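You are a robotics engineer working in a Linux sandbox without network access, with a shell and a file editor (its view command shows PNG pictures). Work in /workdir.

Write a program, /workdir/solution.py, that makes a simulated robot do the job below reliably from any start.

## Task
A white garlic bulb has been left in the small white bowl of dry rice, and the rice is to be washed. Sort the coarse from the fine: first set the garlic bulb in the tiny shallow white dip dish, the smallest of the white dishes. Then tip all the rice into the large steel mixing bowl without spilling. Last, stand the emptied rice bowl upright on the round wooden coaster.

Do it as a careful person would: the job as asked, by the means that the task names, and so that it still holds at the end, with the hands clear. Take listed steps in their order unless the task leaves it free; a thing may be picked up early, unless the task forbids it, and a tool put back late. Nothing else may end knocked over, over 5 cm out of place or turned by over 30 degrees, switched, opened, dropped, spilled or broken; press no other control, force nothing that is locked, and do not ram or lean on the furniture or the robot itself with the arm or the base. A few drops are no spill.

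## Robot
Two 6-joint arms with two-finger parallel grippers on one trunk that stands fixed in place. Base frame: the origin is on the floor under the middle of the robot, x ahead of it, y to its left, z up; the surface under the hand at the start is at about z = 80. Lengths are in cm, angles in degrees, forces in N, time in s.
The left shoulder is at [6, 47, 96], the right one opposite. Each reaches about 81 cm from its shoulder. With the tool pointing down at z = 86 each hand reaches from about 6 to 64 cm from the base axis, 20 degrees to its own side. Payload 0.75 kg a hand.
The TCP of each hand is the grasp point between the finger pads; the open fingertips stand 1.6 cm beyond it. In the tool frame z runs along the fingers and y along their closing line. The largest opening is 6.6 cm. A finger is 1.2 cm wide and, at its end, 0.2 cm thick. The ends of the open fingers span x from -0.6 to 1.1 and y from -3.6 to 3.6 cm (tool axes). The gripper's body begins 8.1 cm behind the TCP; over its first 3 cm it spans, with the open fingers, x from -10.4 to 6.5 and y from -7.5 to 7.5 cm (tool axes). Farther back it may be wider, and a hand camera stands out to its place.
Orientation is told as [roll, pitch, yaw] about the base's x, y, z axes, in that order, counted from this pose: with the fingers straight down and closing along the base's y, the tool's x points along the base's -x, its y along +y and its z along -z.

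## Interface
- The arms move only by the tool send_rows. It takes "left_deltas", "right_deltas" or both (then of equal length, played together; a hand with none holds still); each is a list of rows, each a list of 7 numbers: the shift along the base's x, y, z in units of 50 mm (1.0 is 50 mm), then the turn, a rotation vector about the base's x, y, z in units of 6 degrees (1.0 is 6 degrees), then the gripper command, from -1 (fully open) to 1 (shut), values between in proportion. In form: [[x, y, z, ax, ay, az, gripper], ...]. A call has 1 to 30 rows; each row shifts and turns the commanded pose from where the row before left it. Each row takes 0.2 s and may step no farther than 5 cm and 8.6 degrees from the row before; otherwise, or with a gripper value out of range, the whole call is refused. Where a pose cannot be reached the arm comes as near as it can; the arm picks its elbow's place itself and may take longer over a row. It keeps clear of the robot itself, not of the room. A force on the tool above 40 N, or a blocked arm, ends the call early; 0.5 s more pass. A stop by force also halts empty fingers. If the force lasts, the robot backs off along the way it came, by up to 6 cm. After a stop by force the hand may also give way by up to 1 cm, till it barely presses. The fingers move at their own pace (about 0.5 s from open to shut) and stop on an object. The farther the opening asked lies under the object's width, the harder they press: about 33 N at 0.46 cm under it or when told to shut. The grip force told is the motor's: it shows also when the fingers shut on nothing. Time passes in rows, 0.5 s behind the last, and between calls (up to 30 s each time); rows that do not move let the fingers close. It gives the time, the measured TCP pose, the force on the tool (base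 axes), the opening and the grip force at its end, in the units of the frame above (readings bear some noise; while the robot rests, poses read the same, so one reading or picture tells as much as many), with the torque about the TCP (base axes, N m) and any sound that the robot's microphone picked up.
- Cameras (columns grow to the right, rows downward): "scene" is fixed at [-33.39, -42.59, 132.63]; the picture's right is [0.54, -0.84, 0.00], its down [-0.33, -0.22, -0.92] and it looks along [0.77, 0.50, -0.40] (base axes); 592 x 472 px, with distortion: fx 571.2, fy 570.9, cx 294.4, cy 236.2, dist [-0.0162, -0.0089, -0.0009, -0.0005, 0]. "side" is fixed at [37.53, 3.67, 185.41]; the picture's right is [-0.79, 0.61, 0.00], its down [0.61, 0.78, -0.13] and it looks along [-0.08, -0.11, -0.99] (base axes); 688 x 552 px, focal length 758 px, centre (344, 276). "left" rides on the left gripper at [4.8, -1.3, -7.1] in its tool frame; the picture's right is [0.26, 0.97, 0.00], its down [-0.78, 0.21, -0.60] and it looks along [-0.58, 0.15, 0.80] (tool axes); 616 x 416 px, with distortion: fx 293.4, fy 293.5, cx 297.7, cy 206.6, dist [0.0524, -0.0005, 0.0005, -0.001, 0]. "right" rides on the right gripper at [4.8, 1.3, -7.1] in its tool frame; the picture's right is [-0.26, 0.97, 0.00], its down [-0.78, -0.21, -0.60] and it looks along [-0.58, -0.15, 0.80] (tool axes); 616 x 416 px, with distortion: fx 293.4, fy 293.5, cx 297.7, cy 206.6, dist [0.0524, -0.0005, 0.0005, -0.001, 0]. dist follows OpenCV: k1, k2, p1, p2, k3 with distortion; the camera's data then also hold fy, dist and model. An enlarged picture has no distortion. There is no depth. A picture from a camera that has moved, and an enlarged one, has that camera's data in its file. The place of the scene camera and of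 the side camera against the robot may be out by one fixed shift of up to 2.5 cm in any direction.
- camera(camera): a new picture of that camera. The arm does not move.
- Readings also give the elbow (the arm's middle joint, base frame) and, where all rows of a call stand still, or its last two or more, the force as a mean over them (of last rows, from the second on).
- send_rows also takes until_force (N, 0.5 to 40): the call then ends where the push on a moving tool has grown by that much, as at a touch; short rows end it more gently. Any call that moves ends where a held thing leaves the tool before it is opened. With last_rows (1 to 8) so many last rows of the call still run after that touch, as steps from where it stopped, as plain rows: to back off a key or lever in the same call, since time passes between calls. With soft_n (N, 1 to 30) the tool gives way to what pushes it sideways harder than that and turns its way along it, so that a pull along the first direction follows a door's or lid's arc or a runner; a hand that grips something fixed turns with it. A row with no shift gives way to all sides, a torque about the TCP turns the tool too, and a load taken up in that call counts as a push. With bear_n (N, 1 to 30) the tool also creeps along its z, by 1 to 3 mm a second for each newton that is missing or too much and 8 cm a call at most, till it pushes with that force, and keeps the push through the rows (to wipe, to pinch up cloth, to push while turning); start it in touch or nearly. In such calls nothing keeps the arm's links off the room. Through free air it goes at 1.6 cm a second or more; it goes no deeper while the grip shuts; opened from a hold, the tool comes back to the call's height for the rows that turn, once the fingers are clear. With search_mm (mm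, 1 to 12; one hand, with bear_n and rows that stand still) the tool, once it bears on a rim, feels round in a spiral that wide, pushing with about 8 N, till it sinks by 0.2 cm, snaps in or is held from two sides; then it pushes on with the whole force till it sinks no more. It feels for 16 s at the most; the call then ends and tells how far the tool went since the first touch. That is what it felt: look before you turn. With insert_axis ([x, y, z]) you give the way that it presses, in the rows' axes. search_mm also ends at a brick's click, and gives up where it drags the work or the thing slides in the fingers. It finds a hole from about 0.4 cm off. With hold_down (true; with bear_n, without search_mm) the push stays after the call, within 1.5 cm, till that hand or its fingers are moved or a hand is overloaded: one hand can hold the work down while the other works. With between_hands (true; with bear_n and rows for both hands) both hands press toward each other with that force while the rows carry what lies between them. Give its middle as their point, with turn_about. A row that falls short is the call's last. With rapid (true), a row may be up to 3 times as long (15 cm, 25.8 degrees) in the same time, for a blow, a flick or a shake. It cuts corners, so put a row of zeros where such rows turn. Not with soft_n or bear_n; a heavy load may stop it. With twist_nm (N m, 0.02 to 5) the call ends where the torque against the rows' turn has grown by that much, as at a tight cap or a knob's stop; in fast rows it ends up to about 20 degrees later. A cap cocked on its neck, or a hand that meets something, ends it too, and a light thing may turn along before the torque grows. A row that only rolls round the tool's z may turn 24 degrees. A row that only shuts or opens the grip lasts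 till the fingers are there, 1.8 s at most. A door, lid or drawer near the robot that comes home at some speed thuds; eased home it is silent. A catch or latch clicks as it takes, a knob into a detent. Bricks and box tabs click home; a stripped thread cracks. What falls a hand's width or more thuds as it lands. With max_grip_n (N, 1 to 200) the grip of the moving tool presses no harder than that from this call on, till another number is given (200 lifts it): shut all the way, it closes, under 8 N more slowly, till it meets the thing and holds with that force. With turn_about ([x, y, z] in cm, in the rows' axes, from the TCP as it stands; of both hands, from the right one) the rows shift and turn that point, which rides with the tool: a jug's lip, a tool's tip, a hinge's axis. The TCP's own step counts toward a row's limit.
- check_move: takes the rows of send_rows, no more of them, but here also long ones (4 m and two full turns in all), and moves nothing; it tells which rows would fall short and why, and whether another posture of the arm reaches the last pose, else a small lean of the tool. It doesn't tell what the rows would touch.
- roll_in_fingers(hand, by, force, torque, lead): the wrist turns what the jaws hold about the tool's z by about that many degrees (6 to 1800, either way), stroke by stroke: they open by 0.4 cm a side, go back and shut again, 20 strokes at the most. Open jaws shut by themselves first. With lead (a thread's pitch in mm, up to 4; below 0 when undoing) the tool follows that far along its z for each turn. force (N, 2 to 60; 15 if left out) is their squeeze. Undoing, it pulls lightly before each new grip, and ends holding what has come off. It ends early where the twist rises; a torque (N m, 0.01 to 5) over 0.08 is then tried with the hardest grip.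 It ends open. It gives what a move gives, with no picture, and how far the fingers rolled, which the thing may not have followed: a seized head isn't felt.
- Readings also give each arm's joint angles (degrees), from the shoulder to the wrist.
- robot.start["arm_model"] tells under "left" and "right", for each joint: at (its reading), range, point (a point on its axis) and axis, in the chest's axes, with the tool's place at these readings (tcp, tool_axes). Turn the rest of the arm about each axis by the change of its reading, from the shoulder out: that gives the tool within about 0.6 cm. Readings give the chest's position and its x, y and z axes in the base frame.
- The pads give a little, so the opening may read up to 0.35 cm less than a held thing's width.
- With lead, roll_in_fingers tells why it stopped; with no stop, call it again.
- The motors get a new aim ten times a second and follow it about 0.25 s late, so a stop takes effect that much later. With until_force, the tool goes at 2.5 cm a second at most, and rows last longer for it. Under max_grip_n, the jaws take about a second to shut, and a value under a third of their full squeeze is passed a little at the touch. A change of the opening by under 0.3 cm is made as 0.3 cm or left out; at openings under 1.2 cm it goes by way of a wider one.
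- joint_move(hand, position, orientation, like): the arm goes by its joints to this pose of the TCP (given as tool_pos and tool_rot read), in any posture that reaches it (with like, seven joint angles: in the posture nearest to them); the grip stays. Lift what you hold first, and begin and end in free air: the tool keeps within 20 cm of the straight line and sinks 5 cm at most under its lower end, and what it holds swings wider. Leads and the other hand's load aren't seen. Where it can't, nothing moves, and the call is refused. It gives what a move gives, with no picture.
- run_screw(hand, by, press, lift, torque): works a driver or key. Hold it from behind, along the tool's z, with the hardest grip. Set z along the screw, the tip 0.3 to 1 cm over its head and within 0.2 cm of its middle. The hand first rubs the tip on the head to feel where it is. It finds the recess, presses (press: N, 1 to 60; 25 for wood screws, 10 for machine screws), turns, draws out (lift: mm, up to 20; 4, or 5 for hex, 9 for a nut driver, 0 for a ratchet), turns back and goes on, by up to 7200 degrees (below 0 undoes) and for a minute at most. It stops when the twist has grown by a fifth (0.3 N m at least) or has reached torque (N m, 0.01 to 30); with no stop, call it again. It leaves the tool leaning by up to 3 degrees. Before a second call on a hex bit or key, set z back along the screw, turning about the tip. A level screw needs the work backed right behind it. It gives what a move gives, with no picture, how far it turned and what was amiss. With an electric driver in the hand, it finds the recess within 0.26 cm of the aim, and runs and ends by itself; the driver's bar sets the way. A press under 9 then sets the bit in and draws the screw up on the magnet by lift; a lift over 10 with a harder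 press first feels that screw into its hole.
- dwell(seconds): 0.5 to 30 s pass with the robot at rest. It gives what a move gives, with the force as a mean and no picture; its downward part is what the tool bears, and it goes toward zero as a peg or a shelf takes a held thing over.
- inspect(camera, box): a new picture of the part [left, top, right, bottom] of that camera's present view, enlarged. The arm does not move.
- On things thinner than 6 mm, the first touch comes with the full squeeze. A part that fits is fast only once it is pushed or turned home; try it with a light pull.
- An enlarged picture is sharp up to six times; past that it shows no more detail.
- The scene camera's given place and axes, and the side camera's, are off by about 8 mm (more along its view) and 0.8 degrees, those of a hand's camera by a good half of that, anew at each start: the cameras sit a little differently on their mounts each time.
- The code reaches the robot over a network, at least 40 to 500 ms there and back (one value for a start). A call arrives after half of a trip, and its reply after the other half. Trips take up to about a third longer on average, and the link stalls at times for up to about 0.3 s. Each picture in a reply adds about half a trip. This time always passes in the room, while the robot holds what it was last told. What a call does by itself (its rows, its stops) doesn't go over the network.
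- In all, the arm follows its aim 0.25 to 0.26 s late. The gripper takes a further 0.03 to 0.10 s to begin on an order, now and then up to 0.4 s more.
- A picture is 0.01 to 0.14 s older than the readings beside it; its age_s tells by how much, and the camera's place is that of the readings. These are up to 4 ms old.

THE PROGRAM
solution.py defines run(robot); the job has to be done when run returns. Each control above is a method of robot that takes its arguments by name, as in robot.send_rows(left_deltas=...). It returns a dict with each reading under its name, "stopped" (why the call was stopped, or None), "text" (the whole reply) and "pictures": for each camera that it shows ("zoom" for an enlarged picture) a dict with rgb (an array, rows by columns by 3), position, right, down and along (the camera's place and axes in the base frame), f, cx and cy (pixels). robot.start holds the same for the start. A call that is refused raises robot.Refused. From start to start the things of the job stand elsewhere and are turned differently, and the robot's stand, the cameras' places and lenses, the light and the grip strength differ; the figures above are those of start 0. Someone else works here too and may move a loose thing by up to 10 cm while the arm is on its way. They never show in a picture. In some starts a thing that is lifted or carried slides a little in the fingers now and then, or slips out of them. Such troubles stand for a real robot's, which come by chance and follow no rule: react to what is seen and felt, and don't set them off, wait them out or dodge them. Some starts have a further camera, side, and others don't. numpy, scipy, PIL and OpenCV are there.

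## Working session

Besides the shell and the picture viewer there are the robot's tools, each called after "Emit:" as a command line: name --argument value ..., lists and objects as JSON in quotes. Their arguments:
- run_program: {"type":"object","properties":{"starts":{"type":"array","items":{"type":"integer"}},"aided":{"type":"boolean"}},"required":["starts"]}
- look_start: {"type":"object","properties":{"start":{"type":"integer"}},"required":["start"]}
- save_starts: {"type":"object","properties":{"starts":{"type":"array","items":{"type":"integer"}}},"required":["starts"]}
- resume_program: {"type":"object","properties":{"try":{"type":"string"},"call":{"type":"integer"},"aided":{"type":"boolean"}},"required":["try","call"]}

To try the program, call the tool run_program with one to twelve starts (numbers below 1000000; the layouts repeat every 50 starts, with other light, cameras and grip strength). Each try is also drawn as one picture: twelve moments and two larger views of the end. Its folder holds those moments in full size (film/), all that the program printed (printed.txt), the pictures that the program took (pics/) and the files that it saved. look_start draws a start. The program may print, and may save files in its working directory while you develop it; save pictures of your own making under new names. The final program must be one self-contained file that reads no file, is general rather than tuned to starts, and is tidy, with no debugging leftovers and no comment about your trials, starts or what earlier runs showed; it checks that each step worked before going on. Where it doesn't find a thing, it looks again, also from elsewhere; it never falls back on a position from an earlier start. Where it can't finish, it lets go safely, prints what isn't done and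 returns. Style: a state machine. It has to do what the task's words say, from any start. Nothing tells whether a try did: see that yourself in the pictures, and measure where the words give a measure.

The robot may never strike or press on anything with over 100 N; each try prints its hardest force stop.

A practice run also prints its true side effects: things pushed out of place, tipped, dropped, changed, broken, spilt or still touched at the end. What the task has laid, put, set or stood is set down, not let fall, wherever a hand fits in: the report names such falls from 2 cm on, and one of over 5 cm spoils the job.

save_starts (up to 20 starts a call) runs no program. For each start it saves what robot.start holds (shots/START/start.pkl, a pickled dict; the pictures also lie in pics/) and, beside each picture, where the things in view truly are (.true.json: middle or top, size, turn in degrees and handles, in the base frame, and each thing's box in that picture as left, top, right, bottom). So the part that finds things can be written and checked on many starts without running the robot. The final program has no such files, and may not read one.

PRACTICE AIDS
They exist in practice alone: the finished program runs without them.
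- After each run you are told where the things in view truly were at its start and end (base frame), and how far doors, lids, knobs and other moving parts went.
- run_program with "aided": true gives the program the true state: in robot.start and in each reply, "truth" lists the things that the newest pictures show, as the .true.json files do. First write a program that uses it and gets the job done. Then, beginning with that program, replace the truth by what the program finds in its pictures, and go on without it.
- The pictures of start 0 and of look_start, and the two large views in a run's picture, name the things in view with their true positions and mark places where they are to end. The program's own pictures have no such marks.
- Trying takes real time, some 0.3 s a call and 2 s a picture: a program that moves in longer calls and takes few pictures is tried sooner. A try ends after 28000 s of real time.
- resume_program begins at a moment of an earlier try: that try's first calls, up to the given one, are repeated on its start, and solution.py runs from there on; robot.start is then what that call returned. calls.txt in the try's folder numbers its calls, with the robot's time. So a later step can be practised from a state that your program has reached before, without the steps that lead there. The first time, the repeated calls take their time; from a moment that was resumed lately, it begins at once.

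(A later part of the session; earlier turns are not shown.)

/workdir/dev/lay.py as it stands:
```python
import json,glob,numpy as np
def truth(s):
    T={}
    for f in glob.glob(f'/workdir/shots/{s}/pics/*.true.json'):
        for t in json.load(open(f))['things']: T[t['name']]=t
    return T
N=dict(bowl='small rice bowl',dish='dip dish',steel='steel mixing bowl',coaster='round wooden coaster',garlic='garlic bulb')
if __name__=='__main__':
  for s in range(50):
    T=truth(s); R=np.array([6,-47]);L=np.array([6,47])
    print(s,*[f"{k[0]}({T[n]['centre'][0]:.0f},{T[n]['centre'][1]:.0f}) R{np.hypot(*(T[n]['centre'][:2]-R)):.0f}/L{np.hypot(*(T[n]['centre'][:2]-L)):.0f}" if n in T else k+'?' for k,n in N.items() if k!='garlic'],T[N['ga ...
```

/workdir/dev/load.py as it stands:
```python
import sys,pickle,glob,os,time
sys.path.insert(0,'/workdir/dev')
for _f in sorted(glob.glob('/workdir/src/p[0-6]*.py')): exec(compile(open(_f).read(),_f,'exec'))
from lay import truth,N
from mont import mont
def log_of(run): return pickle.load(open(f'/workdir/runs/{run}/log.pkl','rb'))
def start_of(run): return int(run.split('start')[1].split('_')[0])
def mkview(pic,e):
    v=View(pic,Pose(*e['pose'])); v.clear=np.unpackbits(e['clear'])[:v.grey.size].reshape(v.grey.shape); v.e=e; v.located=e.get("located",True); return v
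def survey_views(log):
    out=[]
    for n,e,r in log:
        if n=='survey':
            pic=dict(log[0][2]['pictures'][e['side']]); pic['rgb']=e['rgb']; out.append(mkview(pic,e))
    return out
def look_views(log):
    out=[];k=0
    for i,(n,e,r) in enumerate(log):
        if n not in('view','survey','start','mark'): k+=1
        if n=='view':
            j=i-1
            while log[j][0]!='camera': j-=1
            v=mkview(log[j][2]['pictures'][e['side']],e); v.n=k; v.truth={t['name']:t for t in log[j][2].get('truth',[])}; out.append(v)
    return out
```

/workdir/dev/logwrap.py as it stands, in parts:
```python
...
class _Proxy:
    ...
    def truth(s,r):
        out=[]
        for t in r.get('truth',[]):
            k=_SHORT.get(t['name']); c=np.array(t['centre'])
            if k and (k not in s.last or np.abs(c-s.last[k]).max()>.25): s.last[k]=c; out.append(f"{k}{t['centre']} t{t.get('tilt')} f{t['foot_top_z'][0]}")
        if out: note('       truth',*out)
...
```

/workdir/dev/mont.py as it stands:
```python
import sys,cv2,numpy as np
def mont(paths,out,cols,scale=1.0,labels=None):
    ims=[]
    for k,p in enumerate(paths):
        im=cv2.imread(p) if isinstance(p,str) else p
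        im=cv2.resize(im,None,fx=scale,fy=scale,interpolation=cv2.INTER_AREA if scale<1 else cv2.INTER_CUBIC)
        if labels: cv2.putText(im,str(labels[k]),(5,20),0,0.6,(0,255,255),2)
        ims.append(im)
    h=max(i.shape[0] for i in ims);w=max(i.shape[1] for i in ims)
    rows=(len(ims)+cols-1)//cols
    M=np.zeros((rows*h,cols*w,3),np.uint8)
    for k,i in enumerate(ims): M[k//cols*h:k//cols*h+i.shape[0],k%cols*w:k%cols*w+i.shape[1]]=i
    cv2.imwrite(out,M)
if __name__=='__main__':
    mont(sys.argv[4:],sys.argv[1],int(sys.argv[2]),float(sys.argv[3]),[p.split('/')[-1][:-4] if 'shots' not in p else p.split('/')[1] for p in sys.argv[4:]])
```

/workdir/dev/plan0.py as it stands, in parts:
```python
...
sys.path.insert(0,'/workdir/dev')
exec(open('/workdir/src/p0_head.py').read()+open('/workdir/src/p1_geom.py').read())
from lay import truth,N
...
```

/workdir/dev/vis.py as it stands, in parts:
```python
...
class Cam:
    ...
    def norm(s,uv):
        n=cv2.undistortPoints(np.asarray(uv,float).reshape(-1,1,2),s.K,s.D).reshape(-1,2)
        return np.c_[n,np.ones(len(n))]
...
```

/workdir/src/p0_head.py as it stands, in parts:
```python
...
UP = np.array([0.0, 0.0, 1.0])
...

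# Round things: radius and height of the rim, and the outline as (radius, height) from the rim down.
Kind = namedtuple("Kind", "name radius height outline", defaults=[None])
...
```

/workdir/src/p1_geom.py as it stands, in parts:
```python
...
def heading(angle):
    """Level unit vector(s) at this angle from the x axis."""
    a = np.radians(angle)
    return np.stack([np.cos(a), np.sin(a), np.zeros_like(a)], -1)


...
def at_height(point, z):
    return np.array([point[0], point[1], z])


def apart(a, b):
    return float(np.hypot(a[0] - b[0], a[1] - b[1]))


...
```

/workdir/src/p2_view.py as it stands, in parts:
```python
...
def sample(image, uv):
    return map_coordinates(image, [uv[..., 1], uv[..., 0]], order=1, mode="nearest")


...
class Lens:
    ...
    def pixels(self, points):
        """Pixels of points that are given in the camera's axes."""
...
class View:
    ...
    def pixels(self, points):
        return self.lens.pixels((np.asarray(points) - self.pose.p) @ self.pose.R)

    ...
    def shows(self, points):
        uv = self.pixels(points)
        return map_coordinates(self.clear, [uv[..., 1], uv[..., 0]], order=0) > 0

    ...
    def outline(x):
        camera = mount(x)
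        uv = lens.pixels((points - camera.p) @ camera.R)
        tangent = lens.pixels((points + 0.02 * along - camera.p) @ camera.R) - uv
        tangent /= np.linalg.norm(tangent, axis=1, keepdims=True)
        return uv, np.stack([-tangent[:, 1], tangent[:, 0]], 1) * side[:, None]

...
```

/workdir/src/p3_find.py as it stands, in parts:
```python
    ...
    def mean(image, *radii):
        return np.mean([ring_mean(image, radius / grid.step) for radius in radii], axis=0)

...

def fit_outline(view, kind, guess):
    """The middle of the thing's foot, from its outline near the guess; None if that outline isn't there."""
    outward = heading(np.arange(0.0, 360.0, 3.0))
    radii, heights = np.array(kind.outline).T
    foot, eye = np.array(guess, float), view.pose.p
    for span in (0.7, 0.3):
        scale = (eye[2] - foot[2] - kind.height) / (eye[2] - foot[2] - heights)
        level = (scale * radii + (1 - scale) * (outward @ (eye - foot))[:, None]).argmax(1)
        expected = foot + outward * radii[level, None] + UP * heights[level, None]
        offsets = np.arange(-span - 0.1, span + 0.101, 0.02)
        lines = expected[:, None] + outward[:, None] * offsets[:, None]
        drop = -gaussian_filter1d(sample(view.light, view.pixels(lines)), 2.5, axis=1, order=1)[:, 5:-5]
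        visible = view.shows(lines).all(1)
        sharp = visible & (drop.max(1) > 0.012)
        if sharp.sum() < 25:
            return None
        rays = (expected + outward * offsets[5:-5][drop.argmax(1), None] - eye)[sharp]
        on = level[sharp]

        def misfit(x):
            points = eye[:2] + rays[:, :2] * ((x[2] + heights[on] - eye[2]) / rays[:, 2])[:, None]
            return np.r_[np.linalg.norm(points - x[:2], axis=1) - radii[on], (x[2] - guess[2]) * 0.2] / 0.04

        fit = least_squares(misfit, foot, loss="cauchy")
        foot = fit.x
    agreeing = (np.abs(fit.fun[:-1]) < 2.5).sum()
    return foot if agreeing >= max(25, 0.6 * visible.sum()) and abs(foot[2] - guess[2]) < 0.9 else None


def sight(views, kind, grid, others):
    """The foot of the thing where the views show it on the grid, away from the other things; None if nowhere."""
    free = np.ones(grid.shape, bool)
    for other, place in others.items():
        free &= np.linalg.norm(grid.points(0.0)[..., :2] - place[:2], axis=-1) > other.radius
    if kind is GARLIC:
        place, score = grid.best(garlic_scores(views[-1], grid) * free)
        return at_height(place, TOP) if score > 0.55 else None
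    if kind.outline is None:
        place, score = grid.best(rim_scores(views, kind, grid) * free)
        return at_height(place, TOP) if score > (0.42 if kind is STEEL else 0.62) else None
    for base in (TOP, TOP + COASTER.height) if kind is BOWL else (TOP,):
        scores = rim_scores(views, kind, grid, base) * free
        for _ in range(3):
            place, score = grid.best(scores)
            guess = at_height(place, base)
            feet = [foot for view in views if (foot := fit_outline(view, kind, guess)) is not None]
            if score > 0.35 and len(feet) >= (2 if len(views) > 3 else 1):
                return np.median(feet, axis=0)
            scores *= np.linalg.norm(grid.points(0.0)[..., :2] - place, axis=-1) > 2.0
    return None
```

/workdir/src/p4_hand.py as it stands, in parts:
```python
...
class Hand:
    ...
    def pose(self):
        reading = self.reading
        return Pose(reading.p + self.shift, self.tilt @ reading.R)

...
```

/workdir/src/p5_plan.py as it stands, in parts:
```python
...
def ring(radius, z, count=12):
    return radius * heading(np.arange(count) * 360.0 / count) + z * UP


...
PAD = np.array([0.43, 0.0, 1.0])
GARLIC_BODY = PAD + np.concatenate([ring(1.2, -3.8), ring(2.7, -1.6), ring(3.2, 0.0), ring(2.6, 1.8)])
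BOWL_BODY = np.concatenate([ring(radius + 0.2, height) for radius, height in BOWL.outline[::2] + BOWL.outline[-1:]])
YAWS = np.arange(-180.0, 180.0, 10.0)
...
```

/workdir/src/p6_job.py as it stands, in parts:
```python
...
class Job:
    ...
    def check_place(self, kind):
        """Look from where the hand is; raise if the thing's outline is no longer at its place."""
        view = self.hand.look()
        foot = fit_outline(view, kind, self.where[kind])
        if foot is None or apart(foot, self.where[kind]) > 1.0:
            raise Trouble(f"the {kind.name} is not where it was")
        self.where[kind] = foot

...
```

Emit:
run_program --starts '[0,1,45]' --aided true

```text
start 0: the program ran to its end; ended at 219 s after 152 calls; force stops 0; side effects: none; picture: runs/009_start0/film.png
truly, at the start (base frame, cm): garlic bulb middle [40.0, -27.0, 83.3], turned -90.0 degrees; dip dish middle [29.6, -12.3, 81.5], turned -157.0 degrees; small rice bowl middle [40.0, -27.0, 82.8], turned -90.0 degrees; steel mixing bowl middle [38.0, 11.0, 86.2], turned -90.0 degrees; round wooden coaster middle [47.0, -15.0, 80.7], turned -90.0 degrees; scrap of leek skin middle [24.0, 57.3, 80.1], turned -85.0 degrees; bamboo chopping board middle [40.4, 59.5, 80.9], turned -90.0 degrees; leek middle [51.1, 53.6, 82.9], turned -90.0 degrees; induction plate heat dial middle [56.4, -41.0, 83.7], turned to 210.0 degrees (shut 210.0, open 0.0)
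truly, at the end (base frame, cm): garlic bulb middle [29.5, -11.2, 83.4], turned -58.0 degrees; dip dish middle [29.6, -11.9, 81.5], turned -157.0 degrees; small rice bowl middle [47.5, -14.7, 84.2], turned -68.0 degrees; steel mixing bowl middle [38.0, 11.0, 86.2], turned -90.0 degrees; round wooden coaster middle [47.0, -15.0, 80.7], turned -90.0 degrees; bamboo chopping board middle [40.4, 59.5, 80.9], turned -90.0 degrees; leek middle [51.1, 53.6, 82.9], turned -90.0 degrees; induction plate heat dial middle [56.4, -41.0, 83.7], turned to 210.0 degrees (shut 210.0, open 0.0); ginger root middle [53.5, -58.0, 81.1], turned -10.0 degrees; dial middle [55.0, -66.0, 84.8], turned to 0.0 degrees (shut 0.0, open 355.0)
truly, parts that move: induction plate heat dial turns from 210 (shut) to 0 (open) degrees: 210 at the start, 210 to 210 on the way, 210 at the end; kitchen scale tare button slides from 0 (shut) to 2 (open) mm: -0 at the start, -0 to -0 on the way, -0 at the end; top drawer slides from 0 (shut) to 475 (open) mm: 0 at the start, 0 to 0 on the way, 0 at the end; dial turns from 0 (shut) to 355 (open) degrees: 0 at the start, 0 to 0 on the way, 0 at the end
put_garlic: the dip dish is not to be seen
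put_garlic: the dip dish is not to be seen
put_garlic: the dip dish is not to be seen
pour: the steel bowl is not to be seen
pour: the steel bowl is not to be seen
pour: the steel bowl is not to be seen
Done.

start 1: the program ran to its end; ended at 231 s after 149 calls; force stops 0; side effects: none; picture: runs/009_start1/film.png
truly, at the start (base frame, cm): garlic bulb middle [40.0, -22.0, 83.3], turned -90.0 degrees; dip dish middle [32.1, -8.3, 81.5], turned 70.0 degrees; small rice bowl middle [40.0, -22.0, 82.8], turned -90.0 degrees; steel mixing bowl middle [38.0, 16.0, 86.2], turned -90.0 degrees; round wooden coaster middle [47.0, -10.0, 80.7], turned -90.0 degrees; scrap of leek skin middle [24.0, 62.3, 80.1], turned -85.0 degrees; leek middle [51.1, 58.6, 82.9], turned -90.0 degrees; bamboo chopping board middle [40.4, 64.5, 80.9], turned -90.0 degrees
truly, at the end (base frame, cm): garlic bulb middle [32.3, -8.4, 83.5], turned -102.0 degrees; dip dish middle [32.2, -8.4, 81.5], turned 69.0 degrees; small rice bowl middle [38.6, -21.8, 82.8], turned -79.0 degrees; steel mixing bowl middle [38.0, 16.0, 86.2], turned -90.0 degrees; round wooden coaster middle [47.0, -10.0, 80.7], turned -90.0 degrees; leek middle [51.1, 58.6, 82.9], turned -90.0 degrees; bamboo chopping board middle [40.4, 64.5, 80.9], turned -90.0 degrees; dial middle [55.0, -61.0, 84.8], turned to 0.0 degrees (shut 0.0, open 355.0); ginger root middle [53.5, -53.0, 81.1], turned -10.0 degrees; induction plate heat dial middle [56.4, -36.0, 83.7], turned to 210.0 degrees (shut 210.0, open 0.0); kitchen timer middle [55.0, -61.0, 81.7], turned -100.0 degrees; pepper mill's head middle [65.0, -65.0, 94.7], turned to 0.0 degrees (shut 0.0, open 360.0)
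truly, parts that move: induction plate heat dial turns from 210 (shut) to 0 (open) degrees: 210 at the start, 210 to 210 on the way, 210 at the end; kitchen scale tare button slides from 0 (shut) to 2 (open) mm: -0 at the start, -0 to -0 on the way, -0 at the end; top drawer slides from 0 (shut) to 475 (open) mm: 0 at the start, 0 to 0 on the way, 0 at the end; second drawer slides from 0 (shut) to 475 (open) mm: 0 at the start, 0 to 0 on the way, 0 at the end; left pan cupboard door turns from 0 (shut) to 108 (open) degrees: 0 at the start, 0 to 0 on the way, 0 at the end; dial turns from 0 (shut) to 355 (open) degrees: 0 at the start, 0 to 0 on the way, 0 at the end; pepper mill's head turns from 0 (shut) to 360 (open) degrees: 0 at the start, 0 to 0 on the way, 0 at the end
take_bowl: the rice bowl is not where it was
take_bowl: the rice bowl is not where it was
take_bowl: the rice bowl is not where it was
pour: the steel bowl is not to be seen
pour: the steel bowl is not to be seen
pour: the steel bowl is not to be seen
pour: the steel bowl is not to be seen
pour: the steel bowl is not to be seen
pour: the steel bowl is not to be seen
Giving up: pour keeps failing
Not done: tip the rice into the steel bowl; stand the rice bowl on the coaster

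start 45: the program ran to its end; ended at 129 s after 79 calls; force stops 9, the hardest at 40 N; side effects: rice measure is still touched; picture: runs/009_start45/film.png
truly, at the start (base frame, cm): garlic bulb middle [45.0, -7.0, 83.3], turned -90.0 degrees; dip dish middle [35.0, 11.4, 81.5], turned -84.0 degrees; small rice bowl middle [45.0, -7.0, 82.8], turned -90.0 degrees; steel mixing bowl middle [39.8, 32.3, 86.2], turned 91.0 degrees; round wooden coaster middle [52.0, 5.0, 80.7], turned -90.0 degrees; dial middle [60.0, -46.0, 84.8], turned to 0.0 degrees (shut 0.0, open 355.0)
truly, at the end (base frame, cm): garlic bulb middle [35.3, 11.5, 83.5], turned -83.0 degrees; dip dish middle [35.0, 11.4, 81.5], turned -84.0 degrees; small rice bowl middle [39.8, 5.7, 100.9], turned -105.0 degrees; steel mixing bowl middle [39.8, 32.3, 86.2], turned 91.0 degrees; round wooden coaster middle [52.0, 5.0, 80.7], turned -90.0 degrees; tomato middle [60.2, 13.8, 82.6]; tomato middle [60.6, 23.7, 82.6]; induction plate heat dial middle [61.4, -21.0, 83.7], turned to 210.0 degrees (shut 210.0, open 0.0)
truly, parts that move: dial turns from 0 (shut) to 355 (open) degrees: 0 at the start, 0 to 0 on the way, 0 at the end; induction plate heat dial turns from 210 (shut) to 0 (open) degrees: 210 at the start, 210 to 210 on the way, 210 at the end; top drawer slides from 0 (shut) to 475 (open) mm: 0 at the start, 0 to 0 on the way, 0 at the end; kitchen scale tare button slides from 0 (shut) to 2 (open) mm: -0 at the start, -0 to -0 on the way, -0 at the end; left pan cupboard door turns from 0 (shut) to 108 (open) degrees: 0 at the start, 0 to 0 on the way, 0 at the end; second drawer slides from 0 (shut) to 475 (open) mm: 0 at the start, 0 to 0 on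 the way, 0 at the end
pour: the right arm fell short: stopped in row 17 (right hand): the force on the tool passed its limit at 40 N (the readings are from after the stop) (hand on the other arm); the commanded pose is now the measured one
recover: the left arm fell short: stopped in row 4 (left hand): the force on the tool passed its limit at 40 N (the readings are from after the stop) (hand on the other arm); the commanded pose is now the measured one
recover: the left arm fell short: stopped in row 4 (left hand): the force on the tool passed its limit at 40 N (the readings are from after the stop); the commanded pose is now the measured one
pour: the right arm fell short: stopped in row 4 (right hand): the force on the tool passed its limit at 40 N (the readings are from after the stop) (hand on the other arm); the commanded pose is now the measured one
pour: the right arm fell short: stopped in row 5 (right hand): the force on the tool passed its limit at 40 N (the readings are from after the stop) (hand on the other arm); the commanded pose is now the measured one
pour: the right arm fell short: stopped in row 5 (right hand): the force on the tool passed its limit at 40 N (the readings are from after the stop) (hand on the other arm); the commanded pose is now the measured one
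pour: the right arm fell short: stopped in row 6 (right hand): the force on the tool passed its limit at 40 N (the readings are from after the stop) (hand on the other arm); the commanded pose is now the measured one
pour: the right arm fell short: out of reach
recover: the left arm fell short: out of reach
recover: the left arm fell short: out of reach
recover: the left arm fell short: out of reach
recover: the left arm fell short: stopped in row 3 (left hand): the arm was blocked (hand on the other arm); the commanded pose is now the measured one
recover: the left arm fell short: out of reach
Giving up: pour keeps failing
let_go: the left arm fell short: out of reach
let_go: the left arm fell short: stopped in row 5 (left hand): the force on the tool passed its limit at 40 N (the readings are from after the stop) (hand on the other arm); the commanded pose is now the measured one
let_go: the right arm fell short: stopped in row 4 (right hand): the force on the tool passed its limit at 40 N (the readings are from after the stop) (hand on the other arm); the commanded pose is now the measured one
Not done: tip the rice into the steel bowl; stand the rice bowl on the coaster
```

View /workdir/runs/009_start45/film.png

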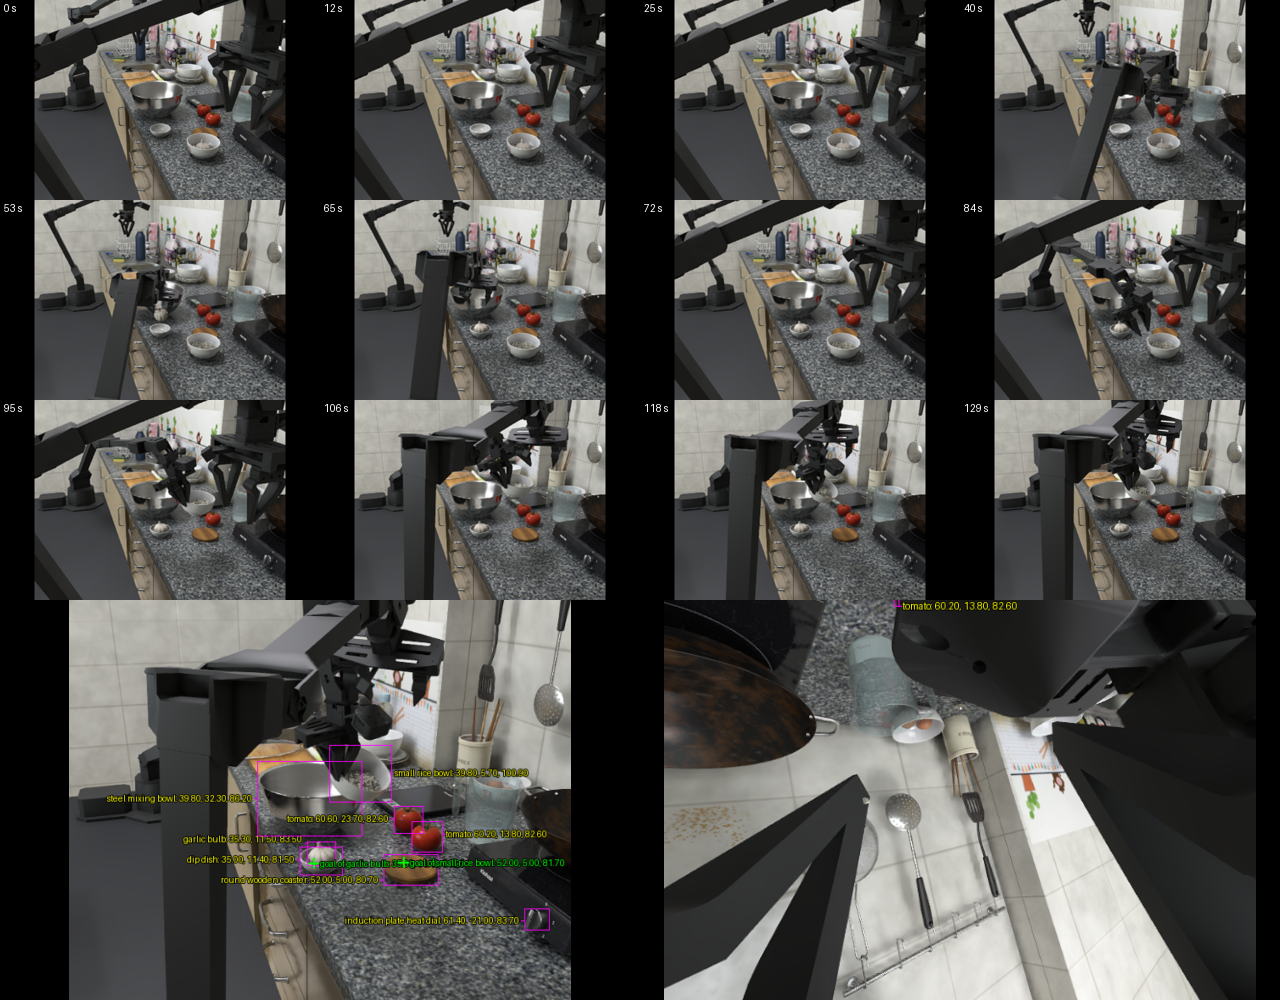

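```bash
cd /workdir && cat > dev/t_v.py <<'E'
from load import *
run=sys.argv[1]; V=look_views(log_of(run)); want=[int(a) for a in sys.argv[2:]]
ims=[];lab=[]
for v in V:
    if v.n in want:
        im=v.rgb[...,::-1].astype(np.uint8).copy(); cs,_=cv2.findContours(1-v.clear,cv2.RETR_LIST,cv2.CHAIN_APPROX_NONE); cv2.drawContours(im,cs,-1,(0,0,255),1)
        ims.append(im); lab.append(f"{v.n} {v.e['side'][0]} {v.located}")
mont(ims,'/tmp/m.png',3,0.7,lab)
E
for s in 0 1; do grep -v "^  #[0-9]* [0-9]" runs/009_start$s/notes.txt | sed 's/ shift.*//' | cut -c1-120 | sed -n '6,75p' | awk '/STATE put_garlic/{f=1} f' | head -48; echo; done
```

```text
STATE put_garlic
       truth g[30.3, -12.2, 90.3] t23 f86.7
  #28 look r True tool [ 30.04 -12.29  90.28]
  #30 look l False tool [ 30.48  15.8  113.35]
  #32 look l False tool [ 37.92  15.88 111.81]
  #34 look l False tool [ 24.8   20.13 118.51]
EXC Trouble('the dip dish is not to be seen')
STATE recover
       truth g[30.0, -11.9, 93.4] t23 f89.8
STATE put_garlic
       truth g[30.1, -11.9, 90.4] t21 f86.8
  #37 look r True tool [ 29.8  -12.04  90.4 ]
  #39 look l True tool [ 29.7   15.76 113.04]
     sight dip dish None
  #41 look l False tool [ 37.95  16.05 111.72]
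  #43 look l False tool [ 25.05  19.55 118.68]
EXC Trouble('the dip dish is not to be seen')
STATE recover
       truth g[30.1, -12.1, 93.5] t21 f90.0
STATE put_garlic
       truth g[29.9, -11.7, 90.4] t21 f86.8
  #46 look r True tool [ 29.61 -11.75  90.38]
  #48 look l True tool [ 30.18  15.92 113.71]
     sight dip dish None
  #50 look l True tool [ 37.88  16.14 111.69]
     sight dip dish None
       truth g[29.8, -11.7, 90.1] t21 f86.6
  #52 look l False tool [ 24.98  19.98 118.52]
EXC Trouble('the dip dish is not to be seen')
STATE recover
       truth g[29.7, -11.7, 93.5] t21 f90.0
STATE put_garlic
       truth g[30.3, -12.0, 90.3] t22 f86.7
  #55 look r True tool [ 30.03 -12.1   90.27]
  #57 look l True tool [ 30.13  16.12 113.88]
     sight dip dish [ 29.39 -11.62  80.47]
       truth g[30.3, -12.1, 90.0] t22 f86.4
       truth g[30.0, -11.3, 85.9] t21 f82.4
       truth g[30.1, -11.3, 85.1] t21 f81.5
       truth g[30.1, -11.4, 84.5] t22 f80.9
       truth g[30.2, -11.3, 83.9] t22 f80.3
     set_down False [ 0.08  0.19 -0.08]
       truth g[29.5, -12.6, 83.6] t79 f79.8 d[29.6, -11.9, 81.5] t0 f80.0
       truth g[29.5, -11.2, 83.5] t4 f80.7
STATE review
  #70 look r True tool [ 28.08 -13.72 101.26]
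     sight dip dish [ 29.38 -11.68  80.3 ]
     sight garlic bulb [ 29.3 -11.   80. ]

STATE put_garlic
       truth g[32.3, -8.4, 90.5] t7 f87.6
  #28 look r True tool [32.66 -7.93 90.48]
     check_place dip dish [32.3  -7.89 79.95]
       truth g[32.1, -8.3, 85.8] t7 f82.9
       truth g[32.6, -8.0, 85.1] t7 f82.2
       truth g[32.2, -8.4, 84.3] t7 f81.4
       truth g[32.5, -8.1, 84.0] t6 f81.1
       truth g[32.3, -8.3, 83.5] t7 f80.6
     set_down False [-0.05 -0.17 -0.3 ]
STATE review
  #40 look r True tool [ 30.88 -10.09 101.21]
     sight dip dish [32.32 -8.04 80.23]
     sight garlic bulb [32.5 -7.9 80. ]
  #42 look r True tool [ 38.42 -22.66 101.08]
     sight rice bowl [ 40.22 -21.53  80.11]
     rice_area 30.72
STATE take_bowl
     plan_grip 2.21 right lean -45.00 [ 34.9  -19.5   85.14]
  #45 look r True tool [ 30.35 -31.48  98.05]
  #47 look r True tool [ 31.95 -25.73  90.49]
EXC Trouble('the rice bowl is not where it was')
STATE recover
STATE review
  #53 look r True tool [29.26 -8.72 99.79]
     sight dip dish [32.31 -8.03 80.2 ]
     sight garlic bulb [32.5 -7.9 80. ]
  #55 look r True tool [ 38.76 -22.37 100.98]
     sight rice bowl [ 40.22 -21.54  80.11]
     rice_area 31.15
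STATE take_bowl
     plan_grip 2.21 right lean -45.00 [ 34.9  -19.5   85.13]
  #58 look r True tool [ 30.22 -31.69  97.94]
  #60 look r True tool [ 31.94 -25.59  90.55]
EXC Trouble('the rice bowl is not where it was')
STATE recover
STATE review
  #66 look r True tool [29.69 -9.25 99.71]
     sight dip dish [32.32 -8.04 80.22]
     sight garlic bulb [32.5 -7.9 80. ]
  #68 look r True tool [ 38.71 -22.43 100.91]
     sight rice bowl [ 40.22 -21.54  80.11]
     rice_area 31.08
STATE take_bowl
     plan_grip 2.21 right lean -45.00 [ 34.9  -19.51  85.13]
  #71 look r True tool [ 30.12 -31.61  97.93]
  #73 look r True tool [ 32.1  -25.75  90.39]
EXC Trouble('the rice bowl is not where it was')
```

```bash
cd /workdir && grep -v "^  #[0-9]* [0-9]" runs/009_start1/notes.txt | sed 's/ shift.*//' | cut -c1-120 | awk '/STATE pour/{f=1} f' | head -16;  grep -v "^  #[0-9]* [0-9]" runs/009_start0/notes.txt | sed 's/ shift.*//' | cut -c1-120 | awk '/STATE pour/{f=1} f' | tail -48; grep -n "truth g" runs/009_start0/notes.txt | head -8; python3 dev/t_v.py 009_start0 28 30 32 34 39 57 && cp /tmp/m.png /tmp/m1.png; python3 dev/t_v.py 009_start1 45 47 $(grep -v "^  #[0-9]* [0-9]" runs/009_start1/notes.txt | awk '/STATE pour/{f=1} f' | grep look | head -4 | sed 's/ *#//; s/ .*//') && cp /tmp/m.png /tmp/m2.png; python3 dev/mont.py /tmp/m.png 1 1 /tmp/m1.png /tmp/m2.png
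```

```text
STATE pour
  #95 look l False tool [ 30.15  44.51 114.  ]
       truth b[35.7, -22.5, 99.3] t4 f95.9 b[57.8, 70.1, 82.8] t0 f80.0
       truth b[35.7, -22.5, 99.3] t4 f95.9 b[57.8, 70.1, 82.8] t0 f80.0
  #97 look l False tool [ 38.07  44.35 111.69]
       truth b[35.7, -22.4, 99.4] t4 f96.0
  #99 look l False tool [ 24.71  48.24 118.17]
EXC Trouble('the steel bowl is not to be seen')
STATE recover
       truth b[35.6, -21.9, 102.4] t6 f98.9
STATE pour
  #102 look l False tool [ 30.31  44.59 113.64]
       truth b[57.8, 70.1, 82.8] t0 f80.0
       truth b[35.6, -21.9, 102.6] t6 f99.0 b[57.8, 70.1, 82.8] t0 f80.0
  #104 look l False tool [ 37.98  44.26 112.04]
       truth b[35.6, -21.9, 102.6] t6 f99.1
  #108 look l False tool [ 29.78  39.29 114.18]
       truth b[57.7, 65.1, 82.8] t0 f80.0
       truth b[45.8, 6.3, 99.1] t42 f92.9 b[57.7, 65.1, 82.8] t0 f80.0
  #110 look l False tool [ 37.98  39.04 111.39]
       truth b[45.8, 6.3, 99.2] t42 f93.0
  #112 look l False tool [ 25.09  43.34 118.55]
EXC Trouble('the steel bowl is not to be seen')
STATE recover
       truth b[45.7, 6.2, 102.7] t42 f96.5
STATE pour
  #115 look l True tool [ 30.1   39.54 113.62]
     sight steel bowl [37.8 11.4 80. ]
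       truth b[45.7, 6.5, 98.5] t42 f92.4
       truth b[45.6, 6.5, 98.8] t42 f92.6
  #119 look l False tool [ 29.65  39.21 114.24]
       truth b[57.7, 65.1, 82.8] t0 f80.0
       truth b[45.6, 6.5, 98.9] t42 f92.7 b[57.7, 65.1, 82.8] t0 f80.0
  #121 look l False tool [ 38.05  39.26 111.47]
       truth b[45.6, 6.5, 98.9] t42 f92.7
  #123 look l True tool [ 25.03  43.31 118.32]
     sight steel bowl [38.  11.4 80. ]
       truth b[44.9, 6.2, 101.0] t72 f94.1
       truth b[43.3, 6.5, 101.5] t93 f94.9
       truth b[40.3, 7.8, 105.8] t123 f98.7
       truth b[45.9, 6.0, 98.8] t42 f92.8
STATE stand_bowl
  #130 look l True tool [ 30.35  13.2  114.03]
     sight coaster [ 46.8 -14.8  80. ]
       truth b[44.7, -17.3, 98.5] t5 f95.0
  #132 look r True tool [ 45.91 -22.56 101.6 ]
       truth b[47.7, -15.1, 90.6] t6 f87.0
  #134 look r True tool [ 48.68 -20.45  93.66]
  #136 look l True tool [ 29.88  12.99 114.26]
     sight coaster [ 46.8 -14.8  80. ]
       truth b[47.4, -15.2, 85.6] t6 f82.0
       truth b[47.5, -15.0, 84.6] t6 f81.0
       truth b[47.8, -14.8, 84.5] t6 f80.8
     set_down True [0.22 0.13 0.74]
       truth b[47.5, -14.7, 84.2] t0 f81.4
STATE review
  #149 look r True tool [ 27.66 -13.41 101.23]
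     sight dip dish [ 29.39 -11.68  80.31]
     sight garlic bulb [ 29.2 -11.   80. ]
  #151 look r True tool [ 44.57 -16.32 101.08]
     sight rice bowl [ 47.37 -14.46  81.56]
     rice_area 0.18
STATE finish
cpu 19.89
1:       truth g[40.0, -27.0, 83.3] t0 f80.7 d[29.6, -12.3, 81.5] t0 f80.0 b[40.0, -27.0, 82.8] t0 f80.0 s[38.0, 11.0, 86.2] t0 f80.0 c[47.0, -15.0, 80.7] t0 f80.0
37:       truth g[40.2, -26.8, 83.9] t19 f80.4
39:       truth g[40.5, -26.2, 91.0] t18 f87.5
42:       truth g[30.3, -12.2, 90.3] t23 f86.7
53:       truth g[30.0, -11.9, 93.4] t23 f89.8
56:       truth g[30.1, -11.9, 90.4] t21 f86.8
68:       truth g[30.1, -12.1, 93.5] t21 f90.0
71:       truth g[29.9, -11.7, 90.4] t21 f86.8
```

View /tmp/m.png

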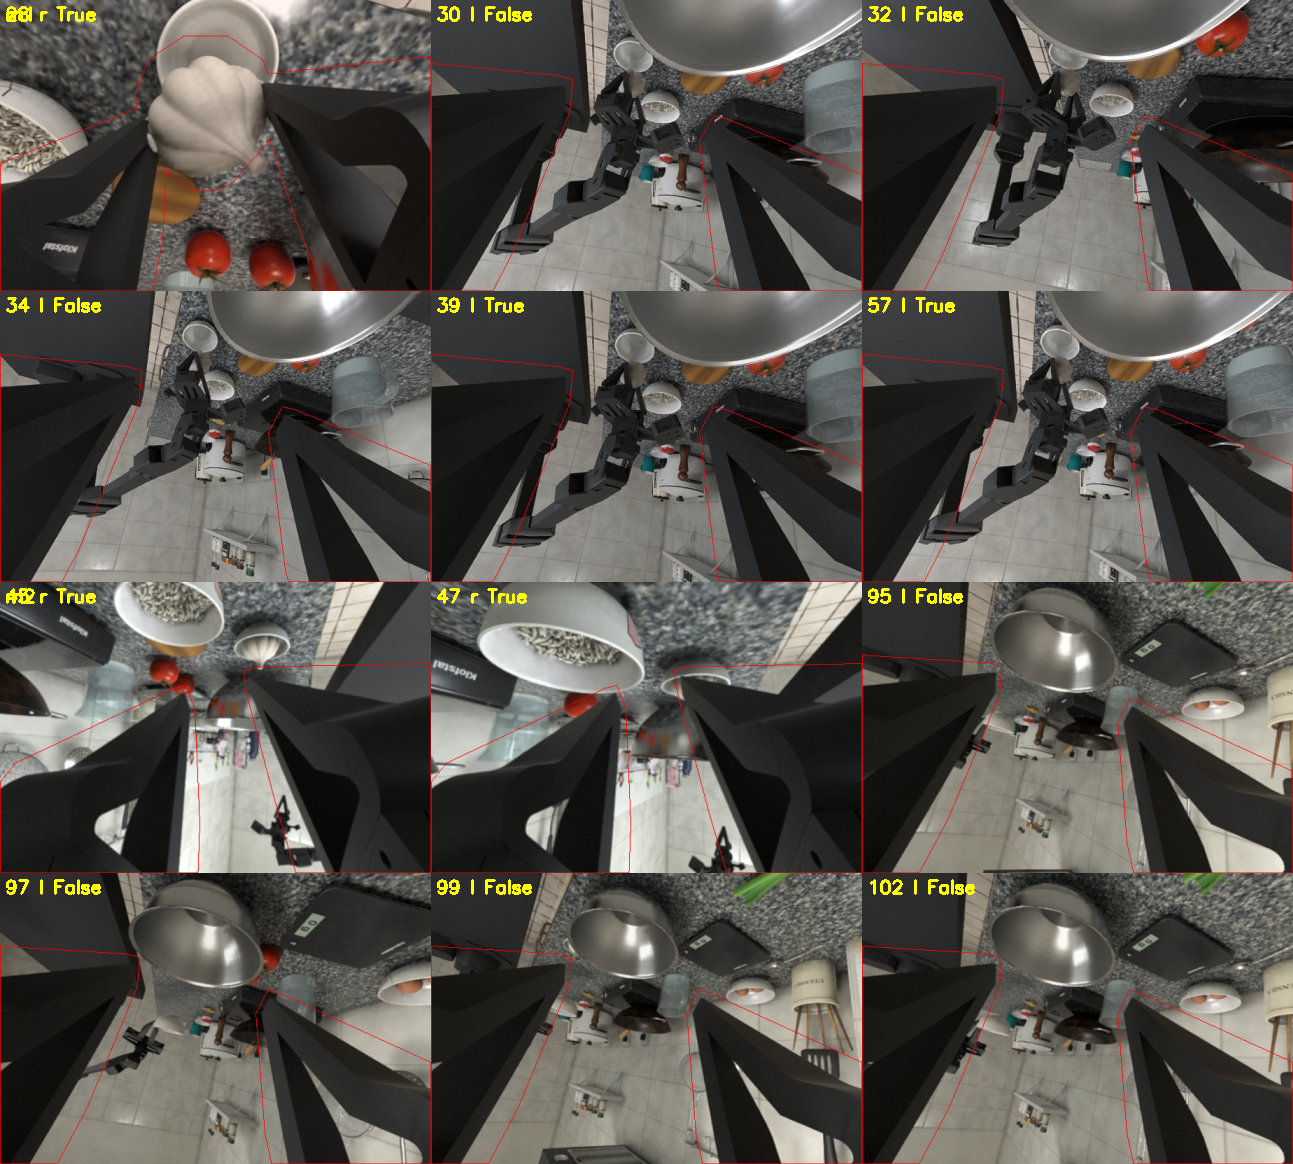

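```bash
cd /workdir && python3 - <<'E'
s=open('src/p3_find.py').read()
i=s.index('def fit_outline'); j=s.index('def sight(')
s=s[:i]+'''def fit_rim(view, kind, guess):
    """The middle of a white vessel's foot, from the edge of its rim near the guess; None if that edge isn't there."""
    outward, eye = heading(np.arange(0.0, 360.0, 3.0)), view.pose.p
    centre = guess + UP * (kind.height - 0.05)
    for span in (0.7, 0.3):
        offsets = np.arange(-span - 0.1, span + 0.101, 0.02)
        rim = centre + outward * kind.radius
        lines = rim[:, None] + outward[:, None] * offsets[:, None]
        wall_hidden = ((eye - rim) * outward).sum(1) < 0.15 * (eye[2] - centre[2])
        visible = view.shows(lines).all(1) & wall_hidden
        drop = -gaussian_filter1d(sample(view.light, view.pixels(lines)), 2.5, axis=1, order=1)[:, 5:-5]
        edge = (rim + outward * offsets[5:-5][drop.argmax(1), None])[visible & (drop.max(1) > 0.012), :2]
        if len(edge) < 20:
            return None
        fit = least_squares(lambda x: np.r_[np.linalg.norm(edge - x[:2], axis=1) - kind.radius - x[2], 3 * x[2]] / 0.04,
                            [*centre[:2], 0.0], loss="soft_l1")
        centre = at_height(fit.x, centre[2])
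    agreeing = (np.abs(fit.fun[:-1]) < 2.5).sum()
    return at_height(centre, guess[2]) if agreeing >= max(20, 0.65 * visible.sum()) and abs(fit.x[2]) < 0.17 else None


'''+s[j:]
s=s.replace('fit_outline','fit_rim').replace("if kind.outline is None:","if kind in (STEEL, COASTER):")
open('src/p3_find.py','w').write(s)
s=open('src/p6_job.py').read().replace('fit_outline','fit_rim'); open('src/p6_job.py','w').write(s)
s=open('src/p0_head.py').read()
i=s.index('# Round things'); 
s=s[:i]+'''Kind = namedtuple("Kind", "name radius height")
BOWL = Kind("rice bowl", 5.8, 5.7)
DISH = Kind("dip dish", 4.25, 3.0)
STEEL = Kind("steel bowl", 12.9, 12.5)
COASTER = Kind("coaster", 5.3, 1.4)
GARLIC = Kind("garlic bulb", 2.8, 5.8)

'''
open('src/p0_head.py','w').write(s)
s=open('src/p5_plan.py').read()
s=s.replace("np.concatenate([ring(radius + 0.2, height) for radius, height in BOWL.outline[::2] + BOWL.outline[-1:]])","np.concatenate([ring(6.0, 5.8), ring(5.5, 3.3), ring(4.5, 1.5), ring(2.8, 0.0)])")
s=s.replace("[ring(1.2, -3.8), ring(2.7, -1.6), ring(3.2, 0.0), ring(2.6, 1.8)]","[ring(1.2, -3.4), ring(2.4, -1.5), ring(2.9, 0.0), ring(1.9, 1.6)]")
open('src/p5_plan.py','w').write(s)
E
cat > dev/t_fit.py <<'E'
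from load import *
rng=np.random.default_rng(0); fp=0;tot=0; ims=[];lab=[]; errs={}
for run in sys.argv[1:]:
    log=log_of(run); V=look_views(log); S=survey_views(log); T0=truth(start_of(run)%50)
    c=np.array(T0[N['bowl']]['centre']); f=[fit_rim(v,BOWL,at_height(c,80)) for v in S]; off=np.median([x for x in f if x is not None],0)[:2]-c[:2]
    txt=[]
    for v in V:
        if not v.located: continue
        for kind,n in ((BOWL,'bowl'),(DISH,'dish')):
            t=v.truth.get(N[n])
            if t is None or t['foot_top_z'][0]>82 or t['tilt']>1 or t['centre'][1]>50: continue
            c=at_height(t['centre'][:2]+off,t['foot_top_z'][0])
            if not v.shows(c+ring(kind.radius,kind.height)).mean()>.25 or np.linalg.norm(v.pose.p-c)>32: continue
            f=fit_rim(v,kind,c+[.2,.2,0]); sl=np.degrees(np.arctan2(apart(v.pose.p,c),v.pose.p[2]-c[2]-kind.height))
            if f is None:
                im=v.rgb[...,::-1].astype(np.uint8).copy(); cs,_=cv2.findContours(1-v.clear,cv2.RETR_LIST,cv2.CHAIN_APPROX_NONE); cv2.drawContours(im,cs,-1,(0,0,255),1)
                for u in v.pixels(c+ring(kind.radius,kind.height,40)): cv2.circle(im,tuple(int(a) for a in u),1,(0,255,0),-1)
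                ims.append(im); lab.append(f'{run[4:]} {v.n} {n}')
            else: errs.setdefault((n,int(sl//25)),[]).append(apart(f,c))
            if fit_rim(v,kind,c+[0,0,1.4 if c[2]<80.7 else -1.4]) is not None and kind is BOWL and sl<25: print('wrong level accepted',run,v.n)
            for _ in range(10):
                q=c+np.r_[rng.normal(size=2)*4,0]
                if apart(q,c)>1.5:
                    f=fit_rim(v,kind,q); tot+=1
                    if f is not None and apart(f,c)>.7: fp+=1; print('FALSE',run,v.n,n,f-c)
print(fp,tot,len(ims)); print({k:(len(e),round(float(np.median(e)),2),round(max(e),2)) for k,e in errs.items()})
mont(ims[:20],'/tmp/m.png',4,0.6,lab)
E
python3 dev/t_fit.py 008_start0 008_start1 008_start3 009_start0 009_start1 009_start45
```

```text
0 868 15
{('dish', 0): (21, 0.1, 0.11), ('bowl', 0): (25, 0.02, 0.11), ('bowl', 1): (17, 0.04, 0.17), ('bowl', 2): (11, 0.11, 0.18), ('dish', 2): (2, 0.45, 0.49), ('dish', 1): (2, 0.06, 0.07)}
```

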